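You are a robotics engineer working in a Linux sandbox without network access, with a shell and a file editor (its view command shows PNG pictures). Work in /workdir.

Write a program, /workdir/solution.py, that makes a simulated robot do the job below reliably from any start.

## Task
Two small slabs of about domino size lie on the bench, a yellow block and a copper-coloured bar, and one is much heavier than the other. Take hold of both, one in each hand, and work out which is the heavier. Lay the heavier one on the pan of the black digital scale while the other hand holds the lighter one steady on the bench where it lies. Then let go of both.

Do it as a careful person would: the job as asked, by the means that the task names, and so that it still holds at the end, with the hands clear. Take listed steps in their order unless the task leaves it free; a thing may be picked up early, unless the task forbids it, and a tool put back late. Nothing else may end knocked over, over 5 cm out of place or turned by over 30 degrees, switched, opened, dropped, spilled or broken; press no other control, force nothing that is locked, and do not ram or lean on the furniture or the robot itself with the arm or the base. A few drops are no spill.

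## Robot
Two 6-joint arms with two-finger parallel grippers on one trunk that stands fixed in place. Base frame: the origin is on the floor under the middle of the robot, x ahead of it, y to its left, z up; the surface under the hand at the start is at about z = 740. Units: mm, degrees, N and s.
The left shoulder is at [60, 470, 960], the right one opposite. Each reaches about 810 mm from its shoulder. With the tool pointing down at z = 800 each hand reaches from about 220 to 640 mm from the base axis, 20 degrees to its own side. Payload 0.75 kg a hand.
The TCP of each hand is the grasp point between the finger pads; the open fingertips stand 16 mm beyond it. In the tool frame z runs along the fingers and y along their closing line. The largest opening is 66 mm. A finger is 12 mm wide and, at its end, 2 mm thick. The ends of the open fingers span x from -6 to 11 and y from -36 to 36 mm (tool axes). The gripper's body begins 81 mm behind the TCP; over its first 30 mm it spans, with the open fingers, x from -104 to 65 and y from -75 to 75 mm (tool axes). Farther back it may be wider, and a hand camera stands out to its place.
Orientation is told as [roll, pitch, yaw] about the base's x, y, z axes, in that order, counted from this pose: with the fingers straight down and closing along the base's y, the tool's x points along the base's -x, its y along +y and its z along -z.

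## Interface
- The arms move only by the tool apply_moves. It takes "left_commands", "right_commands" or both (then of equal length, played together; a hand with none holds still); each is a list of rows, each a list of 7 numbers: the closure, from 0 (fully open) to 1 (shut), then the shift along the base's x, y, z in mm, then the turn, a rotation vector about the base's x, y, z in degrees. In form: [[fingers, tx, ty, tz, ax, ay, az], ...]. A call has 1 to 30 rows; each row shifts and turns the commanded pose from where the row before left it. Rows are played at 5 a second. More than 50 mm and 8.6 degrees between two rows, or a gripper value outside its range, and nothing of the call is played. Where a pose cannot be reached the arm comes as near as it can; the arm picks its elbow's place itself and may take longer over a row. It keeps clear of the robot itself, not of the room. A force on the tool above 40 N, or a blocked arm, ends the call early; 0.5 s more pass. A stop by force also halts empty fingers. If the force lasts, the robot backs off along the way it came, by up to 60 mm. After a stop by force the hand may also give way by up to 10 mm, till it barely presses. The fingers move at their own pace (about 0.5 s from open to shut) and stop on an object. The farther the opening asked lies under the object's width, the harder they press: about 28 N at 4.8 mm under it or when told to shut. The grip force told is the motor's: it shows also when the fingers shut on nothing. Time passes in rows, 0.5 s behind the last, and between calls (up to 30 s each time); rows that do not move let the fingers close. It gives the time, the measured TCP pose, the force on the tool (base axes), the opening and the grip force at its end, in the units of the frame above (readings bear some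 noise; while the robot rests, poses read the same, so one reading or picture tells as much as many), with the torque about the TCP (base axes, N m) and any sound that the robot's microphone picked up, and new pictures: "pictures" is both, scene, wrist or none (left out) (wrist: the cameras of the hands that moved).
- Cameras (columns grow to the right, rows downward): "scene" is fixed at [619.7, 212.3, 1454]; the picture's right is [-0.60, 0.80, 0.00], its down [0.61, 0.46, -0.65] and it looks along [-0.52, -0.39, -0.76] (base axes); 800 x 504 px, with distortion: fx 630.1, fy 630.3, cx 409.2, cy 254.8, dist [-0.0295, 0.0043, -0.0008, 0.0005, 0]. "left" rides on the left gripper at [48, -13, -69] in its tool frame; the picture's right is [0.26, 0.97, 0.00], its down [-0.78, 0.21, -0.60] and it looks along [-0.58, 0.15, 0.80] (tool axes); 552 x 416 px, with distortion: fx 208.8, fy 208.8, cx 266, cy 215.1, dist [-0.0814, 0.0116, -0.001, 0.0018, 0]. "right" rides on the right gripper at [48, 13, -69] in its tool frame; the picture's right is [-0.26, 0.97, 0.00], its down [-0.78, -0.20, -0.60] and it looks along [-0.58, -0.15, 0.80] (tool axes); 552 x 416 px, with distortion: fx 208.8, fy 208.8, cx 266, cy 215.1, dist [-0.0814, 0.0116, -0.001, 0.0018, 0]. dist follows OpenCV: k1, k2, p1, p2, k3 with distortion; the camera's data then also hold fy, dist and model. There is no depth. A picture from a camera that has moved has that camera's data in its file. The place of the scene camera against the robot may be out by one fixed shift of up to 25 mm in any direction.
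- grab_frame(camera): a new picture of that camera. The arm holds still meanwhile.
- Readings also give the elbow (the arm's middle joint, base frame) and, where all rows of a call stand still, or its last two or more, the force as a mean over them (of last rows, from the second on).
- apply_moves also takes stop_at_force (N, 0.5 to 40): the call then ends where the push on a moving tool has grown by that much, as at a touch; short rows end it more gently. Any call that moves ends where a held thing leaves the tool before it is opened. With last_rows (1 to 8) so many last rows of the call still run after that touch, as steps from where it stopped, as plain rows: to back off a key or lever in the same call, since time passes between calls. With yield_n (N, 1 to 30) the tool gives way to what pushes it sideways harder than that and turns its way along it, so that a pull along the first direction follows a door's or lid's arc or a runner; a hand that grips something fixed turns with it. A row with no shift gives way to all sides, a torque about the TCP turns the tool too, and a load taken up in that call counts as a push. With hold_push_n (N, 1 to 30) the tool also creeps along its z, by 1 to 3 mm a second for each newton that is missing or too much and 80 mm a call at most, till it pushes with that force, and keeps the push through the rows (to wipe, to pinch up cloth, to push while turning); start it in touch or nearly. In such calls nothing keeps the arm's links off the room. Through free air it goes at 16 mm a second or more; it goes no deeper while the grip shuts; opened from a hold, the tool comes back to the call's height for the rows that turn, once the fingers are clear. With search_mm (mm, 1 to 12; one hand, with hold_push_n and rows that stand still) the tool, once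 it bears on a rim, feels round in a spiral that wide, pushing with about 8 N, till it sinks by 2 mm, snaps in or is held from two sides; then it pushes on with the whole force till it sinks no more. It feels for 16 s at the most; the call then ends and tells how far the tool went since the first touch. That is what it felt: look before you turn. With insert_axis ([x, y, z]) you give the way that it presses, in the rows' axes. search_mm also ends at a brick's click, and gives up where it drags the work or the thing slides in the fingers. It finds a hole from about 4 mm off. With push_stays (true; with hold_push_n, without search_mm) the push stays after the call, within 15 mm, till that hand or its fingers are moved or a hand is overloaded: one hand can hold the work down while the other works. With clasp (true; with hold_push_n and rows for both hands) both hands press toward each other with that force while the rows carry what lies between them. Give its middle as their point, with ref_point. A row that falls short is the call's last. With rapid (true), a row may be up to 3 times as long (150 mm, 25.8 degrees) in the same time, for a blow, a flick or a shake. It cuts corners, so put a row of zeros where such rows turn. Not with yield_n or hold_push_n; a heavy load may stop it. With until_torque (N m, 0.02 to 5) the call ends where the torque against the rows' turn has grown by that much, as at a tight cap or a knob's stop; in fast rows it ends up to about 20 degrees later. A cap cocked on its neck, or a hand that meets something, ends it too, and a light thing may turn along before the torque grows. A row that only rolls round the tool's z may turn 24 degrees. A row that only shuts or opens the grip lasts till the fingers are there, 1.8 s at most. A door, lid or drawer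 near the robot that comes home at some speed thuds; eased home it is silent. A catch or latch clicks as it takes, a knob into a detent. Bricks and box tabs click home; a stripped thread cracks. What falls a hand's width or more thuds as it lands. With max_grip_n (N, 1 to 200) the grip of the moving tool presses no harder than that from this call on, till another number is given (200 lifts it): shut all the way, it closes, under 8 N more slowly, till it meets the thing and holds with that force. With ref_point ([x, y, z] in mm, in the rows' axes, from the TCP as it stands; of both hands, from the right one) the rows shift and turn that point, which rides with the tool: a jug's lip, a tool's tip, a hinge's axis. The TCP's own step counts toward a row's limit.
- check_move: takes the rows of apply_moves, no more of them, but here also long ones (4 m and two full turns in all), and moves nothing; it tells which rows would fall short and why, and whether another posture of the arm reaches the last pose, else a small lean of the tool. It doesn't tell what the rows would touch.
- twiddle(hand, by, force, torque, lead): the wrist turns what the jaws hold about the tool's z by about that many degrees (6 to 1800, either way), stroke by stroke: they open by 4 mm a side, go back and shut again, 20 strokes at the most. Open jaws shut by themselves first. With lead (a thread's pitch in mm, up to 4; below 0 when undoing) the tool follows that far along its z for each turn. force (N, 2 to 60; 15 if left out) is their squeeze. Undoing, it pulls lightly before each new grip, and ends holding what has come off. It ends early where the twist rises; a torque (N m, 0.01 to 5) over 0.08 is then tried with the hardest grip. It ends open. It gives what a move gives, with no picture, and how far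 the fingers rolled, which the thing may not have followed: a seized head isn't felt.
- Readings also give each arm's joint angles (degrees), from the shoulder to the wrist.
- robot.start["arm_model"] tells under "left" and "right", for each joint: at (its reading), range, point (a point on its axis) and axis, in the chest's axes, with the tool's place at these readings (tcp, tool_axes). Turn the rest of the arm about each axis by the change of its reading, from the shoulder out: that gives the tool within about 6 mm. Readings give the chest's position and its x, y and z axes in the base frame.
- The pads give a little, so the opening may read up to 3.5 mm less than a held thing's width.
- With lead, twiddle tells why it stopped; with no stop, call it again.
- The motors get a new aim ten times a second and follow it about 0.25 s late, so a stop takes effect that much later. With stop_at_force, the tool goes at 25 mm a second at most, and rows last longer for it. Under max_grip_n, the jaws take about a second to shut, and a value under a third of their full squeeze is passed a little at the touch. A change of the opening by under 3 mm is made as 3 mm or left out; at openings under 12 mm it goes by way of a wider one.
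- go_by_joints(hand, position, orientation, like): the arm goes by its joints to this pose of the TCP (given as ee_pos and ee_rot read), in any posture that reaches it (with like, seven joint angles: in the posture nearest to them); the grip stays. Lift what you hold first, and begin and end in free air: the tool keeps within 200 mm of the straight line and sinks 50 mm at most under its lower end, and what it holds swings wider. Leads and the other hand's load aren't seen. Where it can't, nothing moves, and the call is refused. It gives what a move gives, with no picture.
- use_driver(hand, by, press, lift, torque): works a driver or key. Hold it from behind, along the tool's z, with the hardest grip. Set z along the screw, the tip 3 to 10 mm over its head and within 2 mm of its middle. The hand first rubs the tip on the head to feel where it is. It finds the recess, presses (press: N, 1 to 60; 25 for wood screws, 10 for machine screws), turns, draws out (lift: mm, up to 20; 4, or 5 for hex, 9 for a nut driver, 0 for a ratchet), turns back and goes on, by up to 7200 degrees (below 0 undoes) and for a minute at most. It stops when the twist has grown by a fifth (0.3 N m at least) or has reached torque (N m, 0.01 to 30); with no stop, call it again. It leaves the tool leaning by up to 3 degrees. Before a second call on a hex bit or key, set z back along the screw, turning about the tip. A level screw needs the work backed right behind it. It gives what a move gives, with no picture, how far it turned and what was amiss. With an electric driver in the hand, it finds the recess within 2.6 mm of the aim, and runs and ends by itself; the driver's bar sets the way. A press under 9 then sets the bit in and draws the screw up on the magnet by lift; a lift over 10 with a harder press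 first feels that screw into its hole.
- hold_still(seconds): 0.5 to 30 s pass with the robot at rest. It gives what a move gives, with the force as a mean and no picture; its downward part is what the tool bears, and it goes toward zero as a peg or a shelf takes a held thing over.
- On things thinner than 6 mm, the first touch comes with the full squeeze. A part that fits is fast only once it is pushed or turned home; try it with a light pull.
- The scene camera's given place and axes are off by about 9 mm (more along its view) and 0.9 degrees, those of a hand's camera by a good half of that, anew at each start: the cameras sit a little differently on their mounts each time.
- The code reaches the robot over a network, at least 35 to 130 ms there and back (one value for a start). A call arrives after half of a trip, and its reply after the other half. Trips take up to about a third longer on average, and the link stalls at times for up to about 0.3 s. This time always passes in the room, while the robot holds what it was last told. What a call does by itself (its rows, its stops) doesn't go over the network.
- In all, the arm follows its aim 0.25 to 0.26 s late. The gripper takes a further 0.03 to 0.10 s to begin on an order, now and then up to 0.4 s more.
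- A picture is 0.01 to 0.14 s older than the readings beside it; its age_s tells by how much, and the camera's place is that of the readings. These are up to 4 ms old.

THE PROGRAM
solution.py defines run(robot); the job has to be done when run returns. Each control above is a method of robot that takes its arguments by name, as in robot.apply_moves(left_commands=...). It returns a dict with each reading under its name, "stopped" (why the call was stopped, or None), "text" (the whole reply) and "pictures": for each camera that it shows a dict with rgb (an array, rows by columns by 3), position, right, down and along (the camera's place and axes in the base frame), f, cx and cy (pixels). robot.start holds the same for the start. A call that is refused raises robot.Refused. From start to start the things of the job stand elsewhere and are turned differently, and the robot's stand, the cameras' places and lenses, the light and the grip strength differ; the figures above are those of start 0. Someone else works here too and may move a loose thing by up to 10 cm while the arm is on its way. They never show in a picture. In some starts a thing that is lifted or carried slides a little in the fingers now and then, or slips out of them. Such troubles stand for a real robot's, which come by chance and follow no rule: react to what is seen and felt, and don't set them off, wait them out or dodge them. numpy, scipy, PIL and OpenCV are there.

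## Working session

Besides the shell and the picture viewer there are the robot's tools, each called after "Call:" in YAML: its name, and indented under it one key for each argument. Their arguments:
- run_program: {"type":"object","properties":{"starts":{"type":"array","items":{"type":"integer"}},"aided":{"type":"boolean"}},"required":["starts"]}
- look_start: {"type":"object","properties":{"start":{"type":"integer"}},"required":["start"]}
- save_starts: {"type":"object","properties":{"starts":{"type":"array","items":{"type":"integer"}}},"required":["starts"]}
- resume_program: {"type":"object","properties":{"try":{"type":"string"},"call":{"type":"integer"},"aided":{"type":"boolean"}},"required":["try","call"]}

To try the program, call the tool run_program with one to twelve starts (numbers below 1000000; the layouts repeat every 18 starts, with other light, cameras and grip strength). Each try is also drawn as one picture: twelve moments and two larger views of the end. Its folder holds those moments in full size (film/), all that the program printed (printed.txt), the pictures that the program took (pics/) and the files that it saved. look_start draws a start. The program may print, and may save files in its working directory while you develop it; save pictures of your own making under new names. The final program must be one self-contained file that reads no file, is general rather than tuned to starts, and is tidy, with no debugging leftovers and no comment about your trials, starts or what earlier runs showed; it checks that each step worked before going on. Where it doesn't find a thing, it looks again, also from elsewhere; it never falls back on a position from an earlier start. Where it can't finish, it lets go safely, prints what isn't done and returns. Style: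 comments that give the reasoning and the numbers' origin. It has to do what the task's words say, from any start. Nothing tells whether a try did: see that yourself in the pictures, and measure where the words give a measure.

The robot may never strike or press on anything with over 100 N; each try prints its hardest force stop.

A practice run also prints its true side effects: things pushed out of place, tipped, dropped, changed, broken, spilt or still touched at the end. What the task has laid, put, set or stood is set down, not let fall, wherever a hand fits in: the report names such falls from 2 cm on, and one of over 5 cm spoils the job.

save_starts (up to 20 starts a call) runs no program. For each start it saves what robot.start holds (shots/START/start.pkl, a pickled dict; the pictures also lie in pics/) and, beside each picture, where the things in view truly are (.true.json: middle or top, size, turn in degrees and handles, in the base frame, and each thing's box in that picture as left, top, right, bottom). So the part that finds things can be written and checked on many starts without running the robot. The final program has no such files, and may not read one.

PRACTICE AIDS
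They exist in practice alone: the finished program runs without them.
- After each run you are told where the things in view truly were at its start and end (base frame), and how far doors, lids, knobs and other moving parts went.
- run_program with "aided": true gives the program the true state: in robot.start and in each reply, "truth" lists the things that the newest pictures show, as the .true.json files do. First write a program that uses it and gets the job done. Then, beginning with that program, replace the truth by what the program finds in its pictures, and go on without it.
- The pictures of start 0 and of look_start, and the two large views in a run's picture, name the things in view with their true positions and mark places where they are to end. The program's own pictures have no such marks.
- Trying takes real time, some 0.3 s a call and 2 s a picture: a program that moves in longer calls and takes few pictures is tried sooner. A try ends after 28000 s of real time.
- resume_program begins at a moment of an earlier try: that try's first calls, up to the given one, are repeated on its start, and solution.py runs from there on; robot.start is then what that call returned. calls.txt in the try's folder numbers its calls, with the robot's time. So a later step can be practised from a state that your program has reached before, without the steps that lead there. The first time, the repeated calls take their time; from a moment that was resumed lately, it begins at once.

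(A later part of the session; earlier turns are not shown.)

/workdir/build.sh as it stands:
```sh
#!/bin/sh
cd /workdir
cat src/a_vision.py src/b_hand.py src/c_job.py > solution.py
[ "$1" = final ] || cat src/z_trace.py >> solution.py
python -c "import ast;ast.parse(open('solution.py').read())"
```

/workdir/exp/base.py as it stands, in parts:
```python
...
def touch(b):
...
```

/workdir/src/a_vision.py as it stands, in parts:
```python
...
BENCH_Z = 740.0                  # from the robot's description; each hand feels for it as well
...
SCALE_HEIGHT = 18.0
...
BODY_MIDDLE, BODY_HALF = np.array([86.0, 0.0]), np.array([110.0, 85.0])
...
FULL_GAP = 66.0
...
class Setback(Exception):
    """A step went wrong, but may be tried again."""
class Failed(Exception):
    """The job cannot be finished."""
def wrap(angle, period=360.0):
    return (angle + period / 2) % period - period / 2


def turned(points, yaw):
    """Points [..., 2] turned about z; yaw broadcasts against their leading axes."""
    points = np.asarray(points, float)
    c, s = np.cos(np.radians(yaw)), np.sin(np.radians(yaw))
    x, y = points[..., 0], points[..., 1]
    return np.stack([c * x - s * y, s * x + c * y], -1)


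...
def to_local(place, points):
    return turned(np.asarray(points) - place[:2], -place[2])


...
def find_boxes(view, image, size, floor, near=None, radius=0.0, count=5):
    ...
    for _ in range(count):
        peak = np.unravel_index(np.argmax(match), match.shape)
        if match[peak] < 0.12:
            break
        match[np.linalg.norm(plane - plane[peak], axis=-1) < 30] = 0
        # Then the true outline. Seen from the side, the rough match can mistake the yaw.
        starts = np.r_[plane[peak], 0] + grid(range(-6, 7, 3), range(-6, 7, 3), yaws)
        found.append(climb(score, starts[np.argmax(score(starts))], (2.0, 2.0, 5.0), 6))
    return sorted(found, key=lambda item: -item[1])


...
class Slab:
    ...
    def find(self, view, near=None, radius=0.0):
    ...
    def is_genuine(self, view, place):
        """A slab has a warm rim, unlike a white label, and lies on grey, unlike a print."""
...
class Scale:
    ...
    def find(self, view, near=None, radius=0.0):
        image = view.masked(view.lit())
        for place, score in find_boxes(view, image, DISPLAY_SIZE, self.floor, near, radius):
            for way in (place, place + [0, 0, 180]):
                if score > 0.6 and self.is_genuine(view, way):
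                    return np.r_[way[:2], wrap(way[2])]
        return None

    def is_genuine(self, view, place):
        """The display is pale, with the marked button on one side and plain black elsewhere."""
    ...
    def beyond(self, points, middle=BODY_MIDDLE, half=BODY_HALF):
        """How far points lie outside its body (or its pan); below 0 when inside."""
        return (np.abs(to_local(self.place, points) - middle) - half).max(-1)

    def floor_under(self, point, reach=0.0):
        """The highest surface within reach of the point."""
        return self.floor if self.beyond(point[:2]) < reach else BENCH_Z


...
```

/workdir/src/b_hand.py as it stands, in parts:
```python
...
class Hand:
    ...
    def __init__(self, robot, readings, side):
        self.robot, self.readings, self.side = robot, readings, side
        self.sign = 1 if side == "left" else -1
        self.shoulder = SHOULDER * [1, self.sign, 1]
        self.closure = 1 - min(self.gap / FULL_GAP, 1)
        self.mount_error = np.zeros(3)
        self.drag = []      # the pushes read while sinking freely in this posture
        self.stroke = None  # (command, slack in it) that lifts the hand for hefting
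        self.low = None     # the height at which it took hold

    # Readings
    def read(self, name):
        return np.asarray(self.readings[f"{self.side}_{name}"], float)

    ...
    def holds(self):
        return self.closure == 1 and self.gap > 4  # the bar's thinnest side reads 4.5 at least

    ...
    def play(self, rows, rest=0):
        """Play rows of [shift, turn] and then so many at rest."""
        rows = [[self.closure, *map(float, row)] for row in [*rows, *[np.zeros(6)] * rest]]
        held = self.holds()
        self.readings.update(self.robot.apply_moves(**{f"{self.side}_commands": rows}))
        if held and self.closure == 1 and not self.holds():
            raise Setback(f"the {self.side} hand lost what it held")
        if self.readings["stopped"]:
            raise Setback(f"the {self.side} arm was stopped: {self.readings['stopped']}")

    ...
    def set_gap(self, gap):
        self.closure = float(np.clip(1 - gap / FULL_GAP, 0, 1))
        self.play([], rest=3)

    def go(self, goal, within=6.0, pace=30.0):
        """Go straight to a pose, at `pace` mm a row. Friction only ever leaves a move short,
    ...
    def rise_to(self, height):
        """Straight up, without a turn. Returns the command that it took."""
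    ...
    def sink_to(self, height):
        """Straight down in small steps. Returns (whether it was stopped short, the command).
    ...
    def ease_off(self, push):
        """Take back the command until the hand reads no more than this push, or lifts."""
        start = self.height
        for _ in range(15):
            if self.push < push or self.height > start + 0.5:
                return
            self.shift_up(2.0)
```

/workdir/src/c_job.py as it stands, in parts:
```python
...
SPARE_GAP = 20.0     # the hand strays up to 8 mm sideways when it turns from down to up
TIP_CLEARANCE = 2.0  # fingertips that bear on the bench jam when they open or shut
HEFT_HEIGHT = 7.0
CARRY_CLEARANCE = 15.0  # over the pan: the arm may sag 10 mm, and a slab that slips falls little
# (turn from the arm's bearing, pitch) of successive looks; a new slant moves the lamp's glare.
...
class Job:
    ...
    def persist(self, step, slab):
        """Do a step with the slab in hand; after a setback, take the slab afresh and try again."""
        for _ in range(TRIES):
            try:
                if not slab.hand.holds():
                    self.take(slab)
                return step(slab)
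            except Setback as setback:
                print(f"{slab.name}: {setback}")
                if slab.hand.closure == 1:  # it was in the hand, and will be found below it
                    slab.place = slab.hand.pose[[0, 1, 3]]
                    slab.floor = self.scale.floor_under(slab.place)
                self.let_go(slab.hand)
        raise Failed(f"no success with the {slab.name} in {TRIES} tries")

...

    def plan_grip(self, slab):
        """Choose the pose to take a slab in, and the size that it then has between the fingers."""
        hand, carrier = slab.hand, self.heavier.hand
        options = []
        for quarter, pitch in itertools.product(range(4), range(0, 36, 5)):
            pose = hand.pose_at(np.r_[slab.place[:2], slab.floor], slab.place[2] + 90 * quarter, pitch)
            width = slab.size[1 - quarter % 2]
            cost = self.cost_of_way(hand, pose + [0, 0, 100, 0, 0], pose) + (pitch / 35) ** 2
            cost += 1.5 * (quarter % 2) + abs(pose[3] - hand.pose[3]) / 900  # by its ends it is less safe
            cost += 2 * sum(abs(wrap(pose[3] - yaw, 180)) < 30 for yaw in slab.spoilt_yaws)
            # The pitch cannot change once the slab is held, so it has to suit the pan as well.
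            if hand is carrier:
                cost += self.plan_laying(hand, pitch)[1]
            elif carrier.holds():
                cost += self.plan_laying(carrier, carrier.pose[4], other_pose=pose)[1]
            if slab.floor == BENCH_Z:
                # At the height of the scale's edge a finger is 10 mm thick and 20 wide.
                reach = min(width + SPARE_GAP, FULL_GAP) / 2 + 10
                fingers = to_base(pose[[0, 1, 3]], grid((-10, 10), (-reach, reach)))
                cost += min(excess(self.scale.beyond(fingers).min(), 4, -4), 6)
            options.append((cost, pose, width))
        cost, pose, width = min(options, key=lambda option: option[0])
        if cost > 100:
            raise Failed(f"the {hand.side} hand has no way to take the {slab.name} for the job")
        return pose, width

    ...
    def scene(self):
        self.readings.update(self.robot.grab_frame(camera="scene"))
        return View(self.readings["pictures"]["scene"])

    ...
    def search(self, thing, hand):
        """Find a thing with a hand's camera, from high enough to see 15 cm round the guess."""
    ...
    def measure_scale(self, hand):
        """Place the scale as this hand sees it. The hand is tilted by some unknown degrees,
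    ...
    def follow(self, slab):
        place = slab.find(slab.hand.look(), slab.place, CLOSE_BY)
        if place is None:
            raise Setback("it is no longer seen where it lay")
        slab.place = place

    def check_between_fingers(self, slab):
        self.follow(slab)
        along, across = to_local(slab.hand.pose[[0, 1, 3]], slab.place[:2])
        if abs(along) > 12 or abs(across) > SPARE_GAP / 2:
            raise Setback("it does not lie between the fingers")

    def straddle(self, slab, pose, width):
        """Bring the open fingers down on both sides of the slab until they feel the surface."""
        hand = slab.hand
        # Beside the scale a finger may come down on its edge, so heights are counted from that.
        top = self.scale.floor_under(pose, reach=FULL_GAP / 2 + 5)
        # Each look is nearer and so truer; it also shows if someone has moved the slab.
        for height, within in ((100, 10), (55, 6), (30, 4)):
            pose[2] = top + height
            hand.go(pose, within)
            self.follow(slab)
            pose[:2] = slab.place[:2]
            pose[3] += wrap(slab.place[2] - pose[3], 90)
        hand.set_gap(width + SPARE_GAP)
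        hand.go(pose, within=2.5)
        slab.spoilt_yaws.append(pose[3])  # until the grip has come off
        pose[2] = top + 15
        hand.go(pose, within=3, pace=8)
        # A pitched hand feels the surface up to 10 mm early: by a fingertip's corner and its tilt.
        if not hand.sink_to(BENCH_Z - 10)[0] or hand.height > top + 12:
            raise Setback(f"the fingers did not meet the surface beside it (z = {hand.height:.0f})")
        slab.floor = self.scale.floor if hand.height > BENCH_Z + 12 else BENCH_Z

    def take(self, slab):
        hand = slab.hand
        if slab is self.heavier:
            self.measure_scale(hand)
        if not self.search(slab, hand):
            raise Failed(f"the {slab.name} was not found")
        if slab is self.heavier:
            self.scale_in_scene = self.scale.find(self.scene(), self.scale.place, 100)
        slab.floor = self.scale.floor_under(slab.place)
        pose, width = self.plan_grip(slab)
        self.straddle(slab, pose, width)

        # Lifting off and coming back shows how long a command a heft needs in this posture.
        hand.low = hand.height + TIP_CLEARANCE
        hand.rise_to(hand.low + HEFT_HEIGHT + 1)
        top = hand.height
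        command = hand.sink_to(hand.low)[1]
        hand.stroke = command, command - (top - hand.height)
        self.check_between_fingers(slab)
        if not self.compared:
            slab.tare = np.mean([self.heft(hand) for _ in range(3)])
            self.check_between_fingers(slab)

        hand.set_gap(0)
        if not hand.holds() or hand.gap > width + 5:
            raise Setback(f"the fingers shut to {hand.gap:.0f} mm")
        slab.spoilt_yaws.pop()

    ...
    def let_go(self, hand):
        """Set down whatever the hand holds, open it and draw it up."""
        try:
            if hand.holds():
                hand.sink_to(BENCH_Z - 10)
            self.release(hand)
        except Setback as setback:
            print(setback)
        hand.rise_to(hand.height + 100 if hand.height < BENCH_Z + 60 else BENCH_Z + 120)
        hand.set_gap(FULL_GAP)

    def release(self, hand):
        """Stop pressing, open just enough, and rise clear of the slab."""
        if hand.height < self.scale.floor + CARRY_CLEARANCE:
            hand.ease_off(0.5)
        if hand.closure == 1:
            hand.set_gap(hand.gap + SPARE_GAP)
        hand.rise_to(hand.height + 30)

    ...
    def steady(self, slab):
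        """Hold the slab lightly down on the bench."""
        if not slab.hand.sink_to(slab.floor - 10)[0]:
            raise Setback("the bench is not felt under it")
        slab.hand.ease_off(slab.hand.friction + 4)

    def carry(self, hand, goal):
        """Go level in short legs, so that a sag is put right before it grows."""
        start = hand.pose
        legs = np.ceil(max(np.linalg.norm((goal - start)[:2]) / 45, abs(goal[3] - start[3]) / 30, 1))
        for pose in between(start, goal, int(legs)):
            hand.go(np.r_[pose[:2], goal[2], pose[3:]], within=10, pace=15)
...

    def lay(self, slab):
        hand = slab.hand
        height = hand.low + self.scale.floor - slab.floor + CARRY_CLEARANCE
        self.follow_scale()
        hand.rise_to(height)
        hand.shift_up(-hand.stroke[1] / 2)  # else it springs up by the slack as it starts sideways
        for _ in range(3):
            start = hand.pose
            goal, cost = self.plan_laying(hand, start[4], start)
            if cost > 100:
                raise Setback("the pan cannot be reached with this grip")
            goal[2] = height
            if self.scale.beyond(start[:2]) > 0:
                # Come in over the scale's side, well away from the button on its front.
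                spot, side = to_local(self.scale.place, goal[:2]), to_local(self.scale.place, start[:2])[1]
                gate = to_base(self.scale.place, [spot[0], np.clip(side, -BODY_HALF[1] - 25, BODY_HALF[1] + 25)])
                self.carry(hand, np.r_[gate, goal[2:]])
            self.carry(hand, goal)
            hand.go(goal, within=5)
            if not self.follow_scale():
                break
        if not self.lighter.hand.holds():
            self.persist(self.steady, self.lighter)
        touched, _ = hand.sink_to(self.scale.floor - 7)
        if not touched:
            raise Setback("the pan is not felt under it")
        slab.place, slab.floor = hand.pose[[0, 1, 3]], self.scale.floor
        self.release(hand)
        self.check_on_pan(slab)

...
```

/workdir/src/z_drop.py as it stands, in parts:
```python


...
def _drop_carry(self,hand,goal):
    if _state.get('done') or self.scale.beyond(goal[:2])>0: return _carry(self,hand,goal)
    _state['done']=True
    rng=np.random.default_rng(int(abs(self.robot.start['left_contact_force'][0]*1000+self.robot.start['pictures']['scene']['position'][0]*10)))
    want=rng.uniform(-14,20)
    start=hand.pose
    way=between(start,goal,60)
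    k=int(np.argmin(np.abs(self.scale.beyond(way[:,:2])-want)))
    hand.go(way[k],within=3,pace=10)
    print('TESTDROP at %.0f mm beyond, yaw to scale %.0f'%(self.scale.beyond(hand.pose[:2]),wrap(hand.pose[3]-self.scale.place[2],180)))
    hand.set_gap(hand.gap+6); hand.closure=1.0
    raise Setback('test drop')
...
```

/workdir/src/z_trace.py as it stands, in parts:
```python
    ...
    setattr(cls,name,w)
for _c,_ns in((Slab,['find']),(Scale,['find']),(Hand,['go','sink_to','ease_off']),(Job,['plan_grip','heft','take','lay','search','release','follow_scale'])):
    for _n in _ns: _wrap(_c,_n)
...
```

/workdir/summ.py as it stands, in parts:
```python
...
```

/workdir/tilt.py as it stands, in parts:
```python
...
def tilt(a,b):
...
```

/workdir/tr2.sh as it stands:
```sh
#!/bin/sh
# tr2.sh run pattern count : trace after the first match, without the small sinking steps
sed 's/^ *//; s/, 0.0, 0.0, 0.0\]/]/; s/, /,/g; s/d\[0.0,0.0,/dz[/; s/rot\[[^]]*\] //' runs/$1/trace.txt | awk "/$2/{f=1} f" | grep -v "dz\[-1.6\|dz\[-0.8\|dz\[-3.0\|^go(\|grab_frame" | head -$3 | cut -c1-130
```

```bash
cd /workdir && python - <<'E'
def sub(p,old,new):
    s=open(p).read(); assert s.count(old)==1,(p,old,s.count(old)); open(p,'w').write(s.replace(old,new))
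A,B,C='src/a_vision.py','src/b_hand.py','src/c_job.py'
sub(A,'''    return sorted(found, key=lambda item: -item[1])
''','''    found.sort(key=lambda item: -item[1])
    # A poorer match that overlaps a better one is only a part of the same thing.
    return [(place, score) for k, (place, score) in enumerate(found)
            if all(np.linalg.norm((place - better)[:2]) > 0.75 * max(size) for better, _ in found[:k])]
''')
sub(A,'''            for way in (place, place + [0, 0, 180]):
                if score > 0.6 and self.is_genuine(view, way):
                    return np.r_[way[:2], wrap(way[2])]
''','''            place[2] = wrap(place[2], 180)  # a scale stands with its display toward its user
            if score > 0.6 and self.is_genuine(view, place):
                return place
''')
sub(B,'''        self.low = None     # the height at which it took hold
''','''        self.taken_at = None  # the pose in which it took hold
''')
sub(B,'''        rows = [[self.closure, *map(float, row)] for row in [*rows, *[np.zeros(6)] * rest]]
        held = self.holds()
        self.readings.update(self.robot.apply_moves(**{f"{self.side}_commands": rows}))
        if held and self.closure == 1 and not self.holds():
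''','''        held = len(rows) > 0 and self.holds()
        rows = [[self.closure, *map(float, row)] for row in [*rows, *[np.zeros(6)] * rest]]
        self.readings.update(self.robot.apply_moves(**{f"{self.side}_commands": rows}))
        if held and not self.holds():
''')
sub(C,'''HEFT_HEIGHT = 7.0
''','''DEEPEST = BENCH_Z - 15  # the bench is felt above this, for all the error in the read pose
HEFT_HEIGHT = 7.0
''')
sub(C,'''                if slab.hand.closure == 1:  # it was in the hand, and will be found below it
                    slab.place = slab.hand.pose[[0, 1, 3]]
                    slab.floor = self.scale.floor_under(slab.place)
                self.let_go(slab.hand)
''','''                was_shut = slab.hand.closure == 1
                self.let_go(slab.hand)
                if was_shut:  # so it will be found below the hand
                    slab.place = slab.hand.pose[[0, 1, 3]]
                    slab.floor = self.scale.floor_under(slab.place)
''')
sub(C,'''    def plan_grip(self, slab):
''','''    def plan_grip(self, slab, quarters=range(4)):
''')
sub(C,"itertools.product(range(4), range(0, 36, 5))","itertools.product(quarters, range(0, 36, 5))")
s=open(C).read()
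old=s[s.index("    def straddle(self"):s.index("        self.check_between_fingers(slab)\n        if not self.compared")]
new='''    def come_down(self, slab, pose, gap):
        """Bring the fingers, this far open, down at the slab's middle until they touch."""
        hand = slab.hand
        # Beside the scale a finger may come down on its edge, so heights are counted from that.
        top = self.scale.floor_under(pose, reach=FULL_GAP / 2 + 5)
        # Each look is nearer and so truer; it also shows if someone has moved the slab.
        for height, within in ((100, 10), (55, 6), (30, 4)):
            pose[2] = top + height
            hand.go(pose, within)
            self.follow(slab)
            pose[:2] = slab.place[:2]
            pose[3] += wrap(slab.place[2] - pose[3], 90)
        hand.set_gap(gap)
        hand.go(pose, within=2.5)
        slab.spoilt_yaws.append(pose[3])  # until the grip has come off
        pose[2] = top + 15
        hand.go(pose, within=3, pace=8)
        # A pitched hand feels the surface up to 10 mm early: by a fingertip's corner and its tilt.
        if not hand.sink_to(DEEPEST)[0] or hand.height > top + 12:
            raise Setback(f"the fingers did not meet the surface (z = {hand.height:.0f})")

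    def find_to_take(self, slab):
        if not self.search(slab, slab.hand):
            raise Failed(f"the {slab.name} was not found")
        slab.floor = self.scale.floor_under(slab.place)

    def draw_clear(self, slab):
        """Slide a slab away from the scale's side, with the shut fingertips on its top."""
        hand = slab.hand
        self.come_down(slab, self.plan_grip(slab, quarters=(0, 2))[0], gap=0)
        hand.ease_off(hand.friction + 4)
        hand.play([[*self.scale.away(slab.place) * 5, 0, 0, 0, 0]] * 9)
        slab.place[:2], slab.spoilt_yaws = hand.pose[:2], []
        self.let_go(hand)
        self.find_to_take(slab)

    def take(self, slab):
        hand = slab.hand
        if slab is self.heavier:
            self.measure_scale(hand)
        self.find_to_take(slab)
        # An open finger needs 30 mm from the slab's middle. The lighter is to stay where it
        # lies, so it is shifted only once a grip has failed.
        if 0 < self.scale.beyond(slab.place[:2]) < 30 and (slab is self.heavier or slab.spoilt_yaws):
            self.draw_clear(slab)
        if slab is self.heavier:
            self.scale_in_scene = self.scale.find(self.scene(), self.scale.place, 100)
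        pose, width = self.plan_grip(slab)
        self.come_down(slab, pose, width + SPARE_GAP)
        slab.floor = self.scale.floor if hand.height > BENCH_Z + 12 else BENCH_Z

        # Lifting off and coming back shows how long a command a heft needs in this posture.
        hand.taken_at = hand.pose + [0, 0, TIP_CLEARANCE, 0, 0]
        hand.rise_to(hand.taken_at[2] + HEFT_HEIGHT + 1)
        top = hand.height
        command = hand.sink_to(hand.taken_at[2])[1]
        hand.stroke = command, command - (top - hand.height)
'''
s=s.replace(old,new); open(C,'w').write(s)
sub(C,'''            if hand.holds():
                hand.sink_to(BENCH_Z - 10)
            self.release(hand)
''','''            if hand.holds() and not hand.sink_to(DEEPEST)[0]:
                # Nothing is felt under it here, so it goes back to where it was taken.
                hand.rise_to(self.scale.floor + CARRY_CLEARANCE)
                self.carry(hand, np.r_[hand.taken_at[:2], hand.height, hand.taken_at[3:]])
                hand.sink_to(DEEPEST)
            self.release(hand)
''')
sub(C,'''        hand.sink_to(hand.low)
        if hand.height > hand.low + 2.5:
''','''        hand.sink_to(hand.taken_at[2])
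        if hand.height > hand.taken_at[2] + 2.5:
''')
sub(C,"slab.hand.sink_to(slab.floor - 10)[0]","slab.hand.sink_to(DEEPEST)[0]")
sub(C,'''        height = hand.low + self.scale.floor - slab.floor + CARRY_CLEARANCE
''','''        level = hand.taken_at[2] + self.scale.floor - slab.floor  # as this hand will feel the pan
        height = level + CARRY_CLEARANCE
''')
sub(C,'''        touched, _ = hand.sink_to(self.scale.floor - 7)
        if not touched:
''','''        if not hand.sink_to(level - SCALE_HEIGHT / 2)[0]:
''')
sub(A,'''    def floor_under(self''','''    def away(self, place):
        """The direction that leads straight out through its nearest side."""
        offset = to_local(self.place, place[:2]) - BODY_MIDDLE
        nearest = np.eye(2)[np.argmax(np.abs(offset) - BODY_HALF)]
        return turned(nearest * np.sign(offset), self.place[2])

    def floor_under(self''')
E
grep -n "\.low\b" src/*.py; sed -i "s/'release','follow_scale'/'release','follow_scale','draw_clear'/" src/z_trace.py; sed -i 's/want=rng.uniform(-14,20)/want=rng.uniform(2,20)/; s/hand.set_gap(hand.gap+6); hand.closure=1.0/hand.set_gap(hand.gap+6); hand.set_gap(0)/' src/z_drop.py; ./build.sh && cat src/z_drop.py >> solution.py && time python t_vis4.py
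```

```text
s6 right beeswax block [294.6 172.7  97. ]
s140 right copper ingot [600.5 -49.2  88.8]
('beeswa', False, False, 'FALSE') 1
('beeswa', False, False, 'none') 58
('beeswa', False, False, 'ok') 15
('beeswa', False, True, 'none') 1
('beeswa', False, True, 'ok') 81
('beeswa', True, True, 'none') 1
('beeswa', True, True, 'ok') 77
('copper', False, False, 'FALSE') 1
('copper', False, False, 'none') 58
('copper', False, False, 'ok') 21
('copper', False, True, 'none') 9
('copper', False, True, 'ok') 67
('copper', True, True, 'ok') 78
('kitche', False, False, 'none') 40
('kitche', False, False, 'ok') 26
('kitche', False, True, 'none') 10
('kitche', False, True, 'ok') 80
('kitche', True, True, 'none') 7
('kitche', True, True, 'ok') 71
real	3m3.885s
user	2m51.062s
sys	0m9.752s
```

Call:
run_program:
  starts: [241,245,247,248,249,250,251,252]

```text
start 241: the program ran to its end; ended at 357 s after 363 calls; force stops 0; side effects: none; picture: runs/012_start241/film.png
truly, at the start (base frame, mm): beeswax block middle [399.0, 5.0, 747.0], turned 53.0 degrees; copper ingot middle [279.0, -321.0, 744.0], turned 30.0 degrees; kitchen scale pan top [408.0, -122.0, 758.0], turned -90.0 degrees; water bottle middle [588.0, -393.0, 899.0], turned 90.0 degrees; kitchen scale middle [390.0, -122.0, 749.0], turned -90.0 degrees; kitchen scale tare button middle [304.0, -177.0, 759.0], slid to -0.0 (shut 0.0, open 2.0); red and yellow snack bag middle [663.0, -31.0, 753.0]; black pin vice middle [670.0, -429.0, 752.0], turned 90.0 degrees; long plastic wrapper middle [605.0, -213.0, 743.0], its own corners [[644.0, -363.0, 746.0], [588.0, -60.0, 740.0], [563.0, -64.0, 742.0], [619.0, -366.0, 740.0]], 100% lying open; flat file middle [678.0, -336.0,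 748.0], turned 90.0 degrees; desk lamp middle [609.0, 368.0, 968.0], turned 90.0 degrees; striped tissue pack middle [743.0, 41.0, 768.0]; soldering tweezers leaf middle [698.0, -593.0, 745.0], turned to -0.0 degrees (shut 0.0, open 2.0); soldering tweezers middle [706.0, -605.0, 741.0], turned 90.0 degrees; part stripped red wire middle [744.0, -386.0, 742.0], turned 90.0 degrees
truly, at the end (base frame, mm): beeswax block middle [397.0, 7.0, 747.0], turned 53.0 degrees; copper ingot middle [402.0, -154.0, 765.0], turned 49.0 degrees; kitchen scale pan top [408.0, -122.0, 758.0], turned -90.0 degrees; lid middle [588.0, -393.0, 1053.0], turned 90.0 degrees; kitchen scale tare button middle [304.0, -177.0, 759.0], slid to -0.0 (shut 0.0, open 2.0); desk lamp middle [609.0, 368.0, 968.0], turned 90.0 degrees; water bottle middle [588.0, -393.0, 899.0], turned 90.0 degrees; kitchen scale middle [390.0, -122.0, 749.0], turned -90.0 degrees; long plastic wrapper middle [605.0, -213.0, 743.0], its own corners [[644.0, -363.0, 746.0], [588.0, -60.0, 740.0], [563.0, -64.0, 742.0], [619.0, -366.0, 740.0]], 100% lying open
truly, parts that move: kitchen scale tare button slides from 0 (shut) to 2 (open) mm: -0 at the start, -0 to -0 on the way, -0 at the end; soldering tweezers leaf turns from 0 (shut) to 2 (open) degrees: -0 at the start, -0 to -0 on the way, -0 at the end; desk lamp switch slides from 0 (shut) to 2 (open) mm: -0 at the start, -0 to -0 on the way, -0 at the end
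hefted: copper bar 0.62 N, yellow block 0.11 N
TESTDROP at 16 mm beyond, yaw to scale -56
copper bar: test drop
done: the copper bar lies on the scale
calls 363 t 357.1

start 245: the program ran to its end; ended at 361 s after 383 calls; force stops 0; side effects: none; picture: runs/012_start245/film.png
truly, at the start (base frame, mm): beeswax block middle [469.0, 279.0, 747.0], turned -84.0 degrees; copper ingot middle [333.0, -135.0, 744.0], turned 41.0 degrees; kitchen scale pan top [424.0, 50.0, 758.0], turned -90.0 degrees; kitchen scale tare button middle [320.0, -5.0, 759.0], slid to -0.0 (shut 0.0, open 2.0); kitchen scale middle [406.0, 50.0, 749.0], turned -90.0 degrees; desk lamp middle [625.0, 540.0, 968.0], turned 90.0 degrees; lid middle [638.0, -343.0, 1053.0], turned 90.0 degrees; water bottle middle [638.0, -343.0, 899.0], turned 90.0 degrees; long plastic wrapper middle [655.0, -163.0, 743.0], its own corners [[694.0, -313.0, 746.0], [638.0, -10.0, 740.0], [613.0, -14.0, 742.0], [669.0, -316.0, 740.0]], 100% lying open; steel parts cup middle [736.0, 370.0, 758.0], turned 90.0 degrees; brass filigree ornament middle [697.0, -140.0, 749.0], turned 82.0 degrees
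truly, at the end (base frame, mm): beeswax block middle [469.0, 277.0, 747.0], turned -83.0 degrees; copper ingot middle [417.0, 24.0, 762.0], turned 42.0 degrees; kitchen scale pan top [424.0, 50.0, 758.0], turned -90.0 degrees; lid middle [638.0, -343.0, 1053.0], turned 90.0 degrees; water bottle middle [638.0, -343.0, 899.0], turned 90.0 degrees; desk lamp middle [625.0, 540.0, 968.0], turned 90.0 degrees; kitchen scale middle [406.0, 50.0, 749.0], turned -90.0 degrees; kitchen scale tare button middle [320.0, -5.0, 759.0], slid to -0.0 (shut 0.0, open 2.0)
truly, parts that move: kitchen scale tare button slides from 0 (shut) to 2 (open) mm: -0 at the start, -0 to -0 on the way, -0 at the end
hefted: copper bar 0.74 N, yellow block 0.40 N
TESTDROP at 17 mm beyond, yaw to scale 57
copper bar: test drop
done: the copper bar lies on the scale
calls 383 t 360.6

start 247: the program ran to its end; ended at 361 s after 365 calls; force stops 0; side effects: none; picture: runs/012_start247/film.png
truly, at the start (base frame, mm): beeswax block middle [430.0, 243.0, 747.0], turned -41.0 degrees; copper ingot middle [467.0, -184.0, 744.0], turned -77.0 degrees; kitchen scale pan top [459.0, 0.0, 758.0], turned -90.0 degrees; kitchen scale tare button middle [355.0, -55.0, 759.0], slid to -0.0 (shut 0.0, open 2.0); kitchen scale middle [441.0, 0.0, 749.0], turned -90.0 degrees; desk lamp middle [660.0, 490.0, 968.0], turned 90.0 degrees; steel parts cup middle [771.0, 320.0, 758.0], turned 90.0 degrees; desk lamp switch middle [588.0, 537.0, 762.0], slid to -0.0 (shut 0.0, open 2.0)
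truly, at the end (base frame, mm): beeswax block middle [432.0, 242.0, 747.0], turned -41.0 degrees; copper ingot middle [452.0, 2.0, 765.0], turned 52.0 degrees; kitchen scale pan top [459.0, 0.0, 758.0], turned -90.0 degrees; kitchen scale tare button middle [355.0, -55.0, 759.0], slid to -0.0 (shut 0.0, open 2.0); desk lamp middle [660.0, 490.0, 968.0], turned 90.0 degrees; desk lamp switch middle [588.0, 537.0, 762.0], slid to -0.0 (shut 0.0, open 2.0); kitchen scale middle [441.0, 0.0, 749.0], turned -90.0 degrees
truly, parts that move: kitchen scale tare button slides from 0 (shut) to 2 (open) mm: -0 at the start, -0 to -0 on the way, -0 at the end; desk lamp switch slides from 0 (shut) to 2 (open) mm: -0 at the start, -0 to -0 on the way, -0 at the end
copper bar: it is no longer seen where it lay
hefted: copper bar 0.66 N, yellow block 0.09 N
TESTDROP at 20 mm beyond, yaw to scale 51
copper bar: test drop
done: the copper bar lies on the scale
calls 365 t 360.9

start 248: the program ran to its end; ended at 410 s after 454 calls; force stops 0; side effects: none; picture: runs/012_start248/film.png
truly, at the start (base frame, mm): beeswax block middle [294.0, 127.0, 747.0], turned 107.0 degrees; copper ingot middle [292.0, -260.0, 744.0], turned -61.0 degrees; kitchen scale pan top [408.0, -34.0, 758.0], turned -90.0 degrees; kitchen scale middle [390.0, -34.0, 749.0], turned -90.0 degrees; kitchen scale tare button middle [304.0, -89.0, 759.0], slid to -0.0 (shut 0.0, open 2.0); lid middle [588.0, -393.0, 1053.0], turned 90.0 degrees; water bottle middle [588.0, -393.0, 899.0], turned 90.0 degrees; long plastic wrapper middle [605.0, -213.0, 743.0], its own corners [[644.0, -362.0, 746.0], [588.0, -59.0, 740.0], [563.0, -63.0, 742.0], [620.0, -366.0, 740.0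]], 100% lying open; red and yellow snack bag middle [663.0, -31.0, 753.0]; brass filigree ornament middle [647.0, -190.0, 749.0], turned 82.0 degrees; striped tissue pack middle [743.0, 41.0, 768.0]; flat file middle [678.0, -336.0, 748.0], turned 90.0 degrees; desk lamp middle [609.0, 456.0, 968.0], turned 90.0 degrees; steel parts cup middle [720.0, 286.0, 758.0], turned 90.0 degrees; borax bag middle [729.0, -175.0, 745.0]; crumpled tissue middle [749.0, -111.0, 745.0], its own corners [[770.0, -172.0, 740.0], [810.0, -108.0, 750.0], [731.0, -50.0, 742.0], [687.0, -109.0, 740.0]], 92% lying open
truly, at the end (base frame, mm): beeswax block middle [292.0, 127.0, 747.0], turned 108.0 degrees; copper ingot middle [416.0, -18.0, 762.0], turned 169.0 degrees; kitchen scale pan top [408.0, -34.0, 758.0], turned -90.0 degrees; lid middle [588.0, -393.0, 1053.0], turned 90.0 degrees; desk lamp middle [609.0, 456.0, 968.0], turned 90.0 degrees; water bottle middle [588.0, -393.0, 899.0], turned 90.0 degrees; kitchen scale tare button middle [304.0, -89.0, 759.0], slid to -0.0 (shut 0.0, open 2.0); kitchen scale middle [390.0, -34.0, 749.0], turned -90.0 degrees; long plastic wrapper middle [605.0, -213.0, 743.0], its own corners [[644.0, -362.0, 746.0], [588.0, -59.0, 740.0], [563.0, -63.0, 742.0], [620.0, -366.0, 740.0]], 100% lying open
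truly, parts that move: kitchen scale tare button slides from 0 (shut) to 2 (open) mm: -0 at the start, -0 to -0 on the way, -0 at the end; desk lamp switch slides from 0 (shut) to 2 (open) mm: -0 at the start, -0 to -0 on the way, -0 at the end
copper bar: it does not lie between the fingers
hefted: copper bar 0.68 N, yellow block 0.09 N
TESTDROP at 19 mm beyond, yaw to scale -73
copper bar: test drop
copper bar: the fingers shut to 0 mm
done: the copper bar lies on the scale
calls 454 t 410.3

start 249: the program ran to its end; ended at 368 s after 386 calls; force stops 0; side effects: none; picture: runs/012_start249/film.png
truly, at the start (base frame, mm): beeswax block middle [377.0, 123.0, 747.0], turned 114.0 degrees; copper ingot middle [396.0, -262.0, 744.0], turned -25.0 degrees; kitchen scale pan top [481.0, -50.0, 758.0], turned -90.0 degrees; water bottle middle [738.0, -443.0, 899.0], turned 90.0 degrees; kitchen scale middle [463.0, -50.0, 749.0], turned -90.0 degrees; kitchen scale tare button middle [377.0, -105.0, 759.0], slid to -0.0 (shut 0.0, open 2.0); long plastic wrapper middle [755.0, -263.0, 743.0], its own corners [[794.0, -413.0, 746.0], [738.0, -110.0, 740.0], [713.0, -114.0, 742.0], [769.0, -416.0, 740.0]], 100% lying open; brass filigree ornament middle [797.0, -240.0, 749.0], turned 82.0 degrees; flat file middle [828.0, -386.0, 748.0], turned 90.0 degrees; black pin vice middle [820.0, -479.0, 752.0], turned 90.0 degrees
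truly, at the end (base frame, mm): beeswax block middle [378.0, 123.0, 747.0], turned 114.0 degrees; copper ingot middle [482.0, -46.0, 762.0], turned 71.0 degrees; kitchen scale pan top [481.0, -50.0, 758.0], turned -90.0 degrees; kitchen scale tare button middle [377.0, -105.0, 759.0], slid to -0.0 (shut 0.0, open 2.0); kitchen scale middle [463.0, -50.0, 749.0], turned -90.0 degrees
truly, parts that move: kitchen scale tare button slides from 0 (shut) to 2 (open) mm: -0 at the start, -0 to -0 on the way, -0 at the end; desk lamp switch slides from 0 (shut) to 2 (open) mm: -0 at the start, -0 to -0 on the way, -0 at the end
hefted: copper bar 0.48 N, yellow block -0.16 N
TESTDROP at 18 mm beyond, yaw to scale 55
copper bar: test drop
copper bar: the right hand lost what it held
done: the copper bar lies on the scale
calls 386 t 368.4

start 250: the program ran to its end; ended at 379 s after 397 calls; force stops 0; side effects: none; picture: runs/012_start250/film.png
truly, at the start (base frame, mm): beeswax block middle [283.0, 129.0, 747.0], turned 41.0 degrees; copper ingot middle [324.0, -113.0, 744.0], turned 30.0 degrees; kitchen scale pan top [458.0, 55.0, 758.0], turned -90.0 degrees; kitchen scale tare button middle [354.0, 0.0, 759.0], slid to -0.0 (shut 0.0, open 2.0); kitchen scale middle [440.0, 55.0, 749.0], turned -90.0 degrees; long plastic wrapper middle [655.0, -213.0, 743.0], its own corners [[694.0, -363.0, 746.0], [638.0, -60.0, 740.0], [613.0, -64.0, 742.0], [669.0, -366.0, 740.0]], 100% lying open; brass filigree ornament middle [697.0, -190.0, 749.0], turned 82.0 degrees; red and yellow snack bag middle [713.0, -31.0, 753.0]; water bottle middle [638.0, -393.0, 899.0], turned 90.0 degrees; desk lamp middle [659.0, 545.0, 968.0], turned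 90.0 degrees; flat file middle [728.0, -336.0, 748.0], turned 90.0 degrees; borax bag middle [779.0, -176.0, 745.0]; crumpled tissue middle [799.0, -111.0, 745.0], its own corners [[820.0, -172.0, 740.0], [860.0, -108.0, 750.0], [781.0, -51.0, 742.0], [736.0, -109.0, 740.0]], 92% lying open; striped tissue pack middle [793.0, 41.0, 768.0]
truly, at the end (base frame, mm): beeswax block middle [282.0, 130.0, 747.0], turned 40.0 degrees; copper ingot middle [457.0, 36.0, 762.0], turned 55.0 degrees; kitchen scale pan top [458.0, 55.0, 758.0], turned -90.0 degrees; lid middle [638.0, -393.0, 1053.0], turned 90.0 degrees; water bottle middle [638.0, -393.0, 899.0], turned 90.0 degrees; kitchen scale middle [440.0, 55.0, 749.0], turned -90.0 degrees; desk lamp middle [659.0, 545.0, 968.0], turned 90.0 degrees; kitchen scale tare button middle [354.0, 0.0, 759.0], slid to -0.0 (shut 0.0, open 2.0)
truly, parts that move: kitchen scale tare button slides from 0 (shut) to 2 (open) mm: -0 at the start, -0 to -0 on the way, -0 at the end
hefted: copper bar 0.60 N, yellow block 0.30 N
TESTDROP at 1 mm beyond, yaw to scale 69
copper bar: test drop
done: the copper bar lies on the scale
calls 397 t 379.4

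start 251: the program ran to its end; ended at 562 s after 591 calls; force stops 0; side effects: none; picture: runs/012_start251/film.png
truly, at the start (base frame, mm): beeswax block middle [359.0, 209.0, 747.0], turned 180.0 degrees; copper ingot middle [334.0, -232.0, 744.0], turned -77.0 degrees; kitchen scale pan top [414.0, -50.0, 758.0], turned -90.0 degrees; kitchen scale tare button middle [310.0, -105.0, 759.0], slid to -0.0 (shut 0.0, open 2.0); kitchen scale middle [396.0, -50.0, 749.0], turned -90.0 degrees; desk lamp middle [615.0, 440.0, 968.0], turned 90.0 degrees; water bottle middle [738.0, -443.0, 899.0], turned 90.0 degrees; long plastic wrapper middle [755.0, -263.0, 743.0], its own corners [[794.0, -413.0, 746.0], [738.0, -110.0, 740.0], [713.0, -114.0, 742.0], [769.0, -416.0, 740.0]], 100% lying open
truly, at the end (base frame, mm): beeswax block middle [359.0, 208.0, 747.0], turned -179.0 degrees; copper ingot middle [419.0, -44.0, 762.0], turned -117.0 degrees; kitchen scale pan top [414.0, -50.0, 758.0], turned -90.0 degrees; desk lamp middle [615.0, 440.0, 968.0], turned 90.0 degrees; kitchen scale tare button middle [310.0, -105.0, 759.0], slid to -0.0 (shut 0.0, open 2.0); kitchen scale middle [396.0, -50.0, 749.0], turned -90.0 degrees
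truly, parts that move: kitchen scale tare button slides from 0 (shut) to 2 (open) mm: -0 at the start, -0 to -0 on the way, -0 at the end; desk lamp switch slides from 0 (shut) to 2 (open) mm: -0 at the start, -0 to -0 on the way, -0 at the end
copper bar: it is no longer seen where it lay
hefted: copper bar 0.57 N, yellow block 0.21 N
copper bar: the right hand lost what it held
copper bar: the right hand lost what it held
TESTDROP at 3 mm beyond, yaw to scale 63
copper bar: test drop
copper bar: the right hand lost what it held
done: the copper bar lies on the scale
calls 591 t 561.5

start 252: the program ran to its end; ended at 355 s after 381 calls; force stops 0; side effects: none; picture: runs/012_start252/film.png
truly, at the start (base frame, mm): beeswax block middle [348.0, 80.0, 747.0], turned -139.0 degrees; copper ingot middle [275.0, -339.0, 744.0], turned 16.0 degrees; kitchen scale pan top [408.0, -106.0, 758.0], turned -90.0 degrees; water bottle middle [588.0, -443.0, 899.0], turned 90.0 degrees; kitchen scale middle [390.0, -106.0, 749.0], turned -90.0 degrees; kitchen scale tare button middle [304.0, -161.0, 759.0], slid to -0.0 (shut 0.0, open 2.0); long plastic wrapper middle [605.0, -263.0, 743.0], its own corners [[644.0, -413.0, 746.0], [588.0, -110.0, 740.0], [563.0, -114.0, 742.0], [619.0, -416.0, 740.0]], 100% lying open; black pin vice middle [670.0, -479.0, 752.0], turned 90.0 degrees; flat file middle [678.0, -386.0, 748.0], turned 90.0 degrees; brass filigree ornament middle [647.0, -240.0, 749.0], turned 82.0 degrees; part stripped red wire middle [744.0, -436.0, 742.0], turned 90.0 degrees; thick copper wire middle [751.0, -408.0, 742.0], turned 90.0 degrees; red and yellow snack bag middle [663.0, -81.0, 753.0]; thick copper wire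 middle [769.0, -413.0, 742.0], turned 90.0 degrees; borax bag middle [729.0, -226.0, 745.0]; soldering tweezers leaf middle [698.0, -643.0, 745.0], turned to -0.0 degrees (shut 0.0, open 2.0)
truly, at the end (base frame, mm): beeswax block middle [349.0, 78.0, 747.0], turned -138.0 degrees; copper ingot middle [409.0, -104.0, 765.0], turned -119.0 degrees; kitchen scale pan top [408.0, -106.0, 758.0], turned -90.0 degrees; lid middle [588.0, -443.0, 1053.0], turned 90.0 degrees; desk lamp middle [609.0, 384.0, 968.0], turned 90.0 degrees; kitchen scale tare button middle [304.0, -161.0, 759.0], slid to -0.0 (shut 0.0, open 2.0); water bottle middle [588.0, -443.0, 899.0], turned 90.0 degrees; kitchen scale middle [390.0, -106.0, 749.0], turned -90.0 degrees; long plastic wrapper middle [605.0, -263.0, 743.0], its own corners [[644.0, -413.0, 746.0], [588.0, -110.0, 740.0], [563.0, -114.0, 742.0], [619.0, -416.0, 740.0]], 100% lying open; brass filigree ornament middle [647.0, -240.0, 749.0], turned 82.0 degrees
truly, parts that move: kitchen scale tare button slides from 0 (shut) to 2 (open) mm: -0 at the start, -0 to -0 on the way, -0 at the end; soldering tweezers leaf turns from 0 (shut) to 2 (open) degrees: -0 at the start, -0 to -0 on the way, -0 at the end; desk lamp switch slides from 0 (shut) to 2 (open) mm: -0 at the start, -0 to -0 on the way, -0 at the end
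hefted: copper bar 0.60 N, yellow block 0.20 N
TESTDROP at 18 mm beyond, yaw to scale -28
copper bar: test drop
done: the copper bar lies on the scale
calls 381 t 354.9
```

```bash
cd /workdir && python summ.py '012*' | cut -c1-900; for r in 241 247 252 245; do echo == $r; ./tr2.sh 012_start$r TESTDROP 90 | grep -A9 -m1 "sink_to(R,725" ; done
```

```text
012:241 bar(274,-313 y26 p0 w14) R741.1/19N blo(400,15 y50 p0 w24) L737.8/10N <hefted: copper bar 0.62 N, yellow block 0.11 N> L739.0/11N <TESTDROP at 16 mm beyond, yaw to scale -56> <copper bar: test drop> miss:bar,v@908 miss:bar,vS miss:bar,v@906 bar(403,-221 y162 p0 w14) R740.9/16N miss:bar,v@901 miss:bar,v@906 bar(396,-282 y-17 p10 w14) R742.3/13N miss:scale@775 R762.8/13N <done: the copper bar lies on the scale> maxF 19.1
012:245 bar(326,-132 y36 p15 w14) R743.3/15N blo(479,273 y-79 p5 w24) L740.8/12N <hefted: copper bar 0.74 N, yellow block 0.40 N> L740.7/12N <TESTDROP at 17 mm beyond, yaw to scale 57> <copper bar: test drop> bar(386,-54 y7 p20 w14) R748.9/12N bar(384,-92 y8 p20 w14) R742.2/14N miss:scale@777 R763.7/11N <done: the copper bar lies on the scale> maxF 15.7
012:247 bar(471,-173 y-78 p15 w14) miss:bar,v@768 <copper bar: it is no longer seen where it lay> miss:bar,v@902 bar(391,-237 y-53 p20 w14) R741.9/13N blo(440,240 y-38 p5 w24) L740.5/12N <hefted: copper bar 0.66 N, yellow block 0.09 N> L742.6/14N <TESTDROP at 20 mm beyond, yaw to scale 51> <copper bar: test drop> miss:scale@853 bar(473,-102 y37 p20 w14) R746.2/11N miss:scale@747 miss:scale@779 R766.6/11N <done: the copper bar lies on the scale> maxF 14.1
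012:248 bar(301,-263 y125 p10 w14) R738.9/18N <copper bar: it does not lie between the fingers> miss:bar,v@906 miss:bar,v@894 bar(279,-385 y34 p0 w50) R740.5/18N blo(286,108 y-70 p10 w24) L743.9/13N <hefted: copper bar 0.68 N, yellow block 0.09 N> L744.3/12N <TESTDROP at 19 mm beyond, yaw to scale -73> <copper bar: test drop> bar(434,-132 y-18 p20 w14) R763.1/12N <copper bar: the fingers shut to 0 mm> bar(435,-132 y71 p15 w50) R741.4/13N R761.3/10N <done: the copper bar lies on the scale> maxF 18.9
012:249 bar(396,-269 y-20 p15 w14) R742.8/17N blo(385,113 y-70 p0 w24) L741.7/11N R745.4/12N R745.1/12N <hefted: copper bar 0.48 N, yellow block -0.16 N> L743.0/13N miss:scale@743 <TESTDROP at 18 mm beyond, yaw to scale 55> <copper bar: test drop> miss:scale@906 bar(499,-172 y2 p20 w14) R742.9/12N <copper bar: the right hand lost what it held> miss:scale@902 bar(488,-176 y7 p20 w14) R742.5/12N R758.9/12N <done: the copper bar lies on the scale> maxF 17.2
012:250 bar(321,-102 y27 p20 w14) R744.2/12N blo(281,139 y38 p0 w24) L740.9/15N R747.1/15N R747.1/15N R747.1/12N R746.9/13N <hefted: copper bar 0.60 N, yellow block 0.30 N> L742.1/13N <TESTDROP at 1 mm beyond, yaw to scale 69> <copper bar: test drop> miss:scale@849 miss:scale@841 miss:scale@847 miss:scale@848 miss:scale@852 bar(420,-42 y68 p25 w14) R763.3/13N bar(421,-74 y63 p25 w14) R745.0/13N miss:scale@778 R764.1/11N <done: the copper bar lies on the scale> maxF 15.5
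012:251 bar(342,-232 y104 p10 w14) miss:bar,v@793 <copper bar: it is no longer seen where it lay> bar(413,-233 y70 p10 w14) R741.1/12N blo(365,221 y-1 p0 w24) L739.9/17N R743.5/12N <hefted: copper bar 0.57 N, yellow block 0.21 N> L741.5/13N <copper bar: the right hand lost what it held> miss:bar,v@901 bar(399,-229 y54 p10 w14) R741.5/17N <copper bar: the right hand lost what it held> miss:bar,v@905 bar(390,-235 y60 p10 w14) R741.5/17N <TESTDROP at 3 mm beyond, yaw to scale 63> <copper bar: test drop> miss:bar,v@907 miss:bar,vS bar(441,-142 y82 p10 w14) R759.7/11N bar(443,-174 y96 p10 w14) R739.5/12N <copper bar: the right hand lost what it held> bar(435,-181 y96 p10 w14) R739.4/13N miss:scale@774 R758.8/14N <done: the copper bar lies on the scale> maxF 17.7
012:252 bar(276,-336 y16 p0 w14) R739.6/22N blo(353,67 y41 p0 w24) L740.0/14N <hefted: copper bar 0.60 N, yellow block 0.20 N> L741.2/12N <TESTDROP at 18 mm beyond, yaw to scale -28> <copper bar: test drop> bar(407,-198 y10 p15 w14) R755.1/13N miss:bar,v@905 miss:bar,v@908 bar(408,-235 y8 p10 w14) R740.8/15N miss:scale@774 R759.3/13N <done: the copper bar lies on the scale> maxF 22.2
== 241
sink_to(R,725.00) = (True,40.00)
#249 t247.1 r n1 g1.00 dz[2.0] -> tip[397.0,-220.2,740.9] F[-2.3,-1.6,12.8] gap0.0 
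#250 t247.9 r n1 g1.00 dz[2.0] -> tip[397.0,-220.2,740.9] F[-1.6,-1.2,10.2] gap0.0 
ease_off(R,11.30) = None
#251 t250.3 r n9 g1.00 d[-3.9,-44.8,0.0] -> tip[394.1,-252.3,741.0] F[9.3,16.8,5.8] gap0.0 
#252 t251.1 r n1 g1.00 dz[2.0] -> tip[394.1,-254.9,740.9] F[8.5,14.4,4.1] gap0.0 
#253 t251.9 r n1 g1.00 dz[2.0] -> tip[393.7,-258.2,740.7] F[7.8,11.5,0.4] gap0.0 
ease_off(R,0.50) = None
#254 t253.2 r n3 g0.70 dz[0.0] -> tip[392.4,-264.7,741.3] F[2.8,2.7,5.3] gap19.6 
#255 t254.2 r n2 g0.70 dz[30.0] -> tip[387.9,-267.8,759.4] F[4.1,2.8,-8.6] gap19.9 
== 247
sink_to(R,725.00) = (True,28.80)
#281 t283.2 r n1 g0.48 dz[10.0] -> tip[474.3,-103.0,746.3] F[0.1,-1.2,0.9] gap33.8 
#282 t284.0 r n1 g0.48 dz[9.9] -> tip[471.9,-105.4,746.0] F[9.1,8.2,-7.1] gap34.0 
#283 t284.9 r n1 g0.48 dz[10.2] -> tip[471.1,-106.6,752.0] F[12.7,10.3,-8.5] gap34.0 
#284 t285.7 r n1 g0.48 dz[4.2] -> tip[470.4,-107.4,754.7] F[6.1,5.7,-8.4] gap34.0 
sink_to(R,748.19) = (False,28.80)
find(bar,v,[476.2,-101.4,37.7],45.00) = [467.6,-103.2,37.6]
#301 t299.8 r n3 g1.00 dz[0.0] -> tip[474.9,-101.9,747.7] F[0.5,1.4,6.4] gap7.0 
take(,bar) = None
find(scale,v,[332.6,15.2,-0.8],120) = None
== 252
sink_to(R,725.00) = (True,33.40)
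#256 t242.9 r n1 g1.00 dz[2.0] -> tip[411.9,-196.7,755.4] F[-4.6,-4.1,10.9] gap0.0 
#257 t243.6 r n1 g1.00 dz[2.0] -> tip[411.9,-196.6,755.4] F[-5.7,-4.7,7.9] gap0.0 
ease_off(R,9.80) = None
#258 t246.0 r n9 g1.00 d[0.0,-45.0,0.0] -> tip[413.8,-234.1,755.6] F[10.3,12.6,5.6] gap0.0 
#259 t246.8 r n1 g1.00 dz[2.0] -> tip[413.7,-234.5,755.4] F[9.4,12.3,0.8] gap0.0 
#260 t247.5 r n1 g1.00 dz[2.0] -> tip[413.2,-236.0,755.6] F[8.2,10.4,-1.0] gap0.0 
ease_off(R,0.50) = None
#261 t249.3 r n3 g0.70 dz[0.0] -> tip[413.3,-235.9,755.9] F[0.2,0.6,0.3] gap20.0 
#262 t250.3 r n2 g0.70 dz[30.0] -> tip[406.5,-243.9,773.4] F[5.5,5.2,-9.1] gap20.0 
== 245
sink_to(R,725.00) = (True,30.40)
#264 t256.8 r n1 g1.00 dz[2.0] -> tip[395.6,-61.7,748.9] F[-6.9,-9.0,11.4] gap0.0 
#265 t257.5 r n1 g1.00 dz[2.0] -> tip[395.7,-61.6,749.0] F[-2.6,-2.2,7.3] gap0.0 
ease_off(R,9.60) = None
#266 t259.9 r n9 g1.00 d[-1.2,-45.0,0.0] -> tip[394.0,-98.1,749.4] F[7.4,16.3,4.3] gap0.0 
#267 t260.7 r n1 g1.00 dz[2.0] -> tip[393.9,-99.6,749.5] F[6.9,14.9,2.3] gap0.0 
#268 t261.4 r n1 g1.00 dz[2.0] -> tip[393.8,-99.9,749.4] F[6.3,13.3,0.1] gap0.0 
ease_off(R,0.50) = None
#269 t262.8 r n3 g0.70 dz[0.0] -> tip[394.8,-103.7,749.3] F[4.0,6.7,2.5] gap20.0 
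#270 t263.7 r n2 g0.70 dz[30.0] -> tip[389.7,-110.8,762.5] F[2.5,4.9,-9.8] gap20.0 
```

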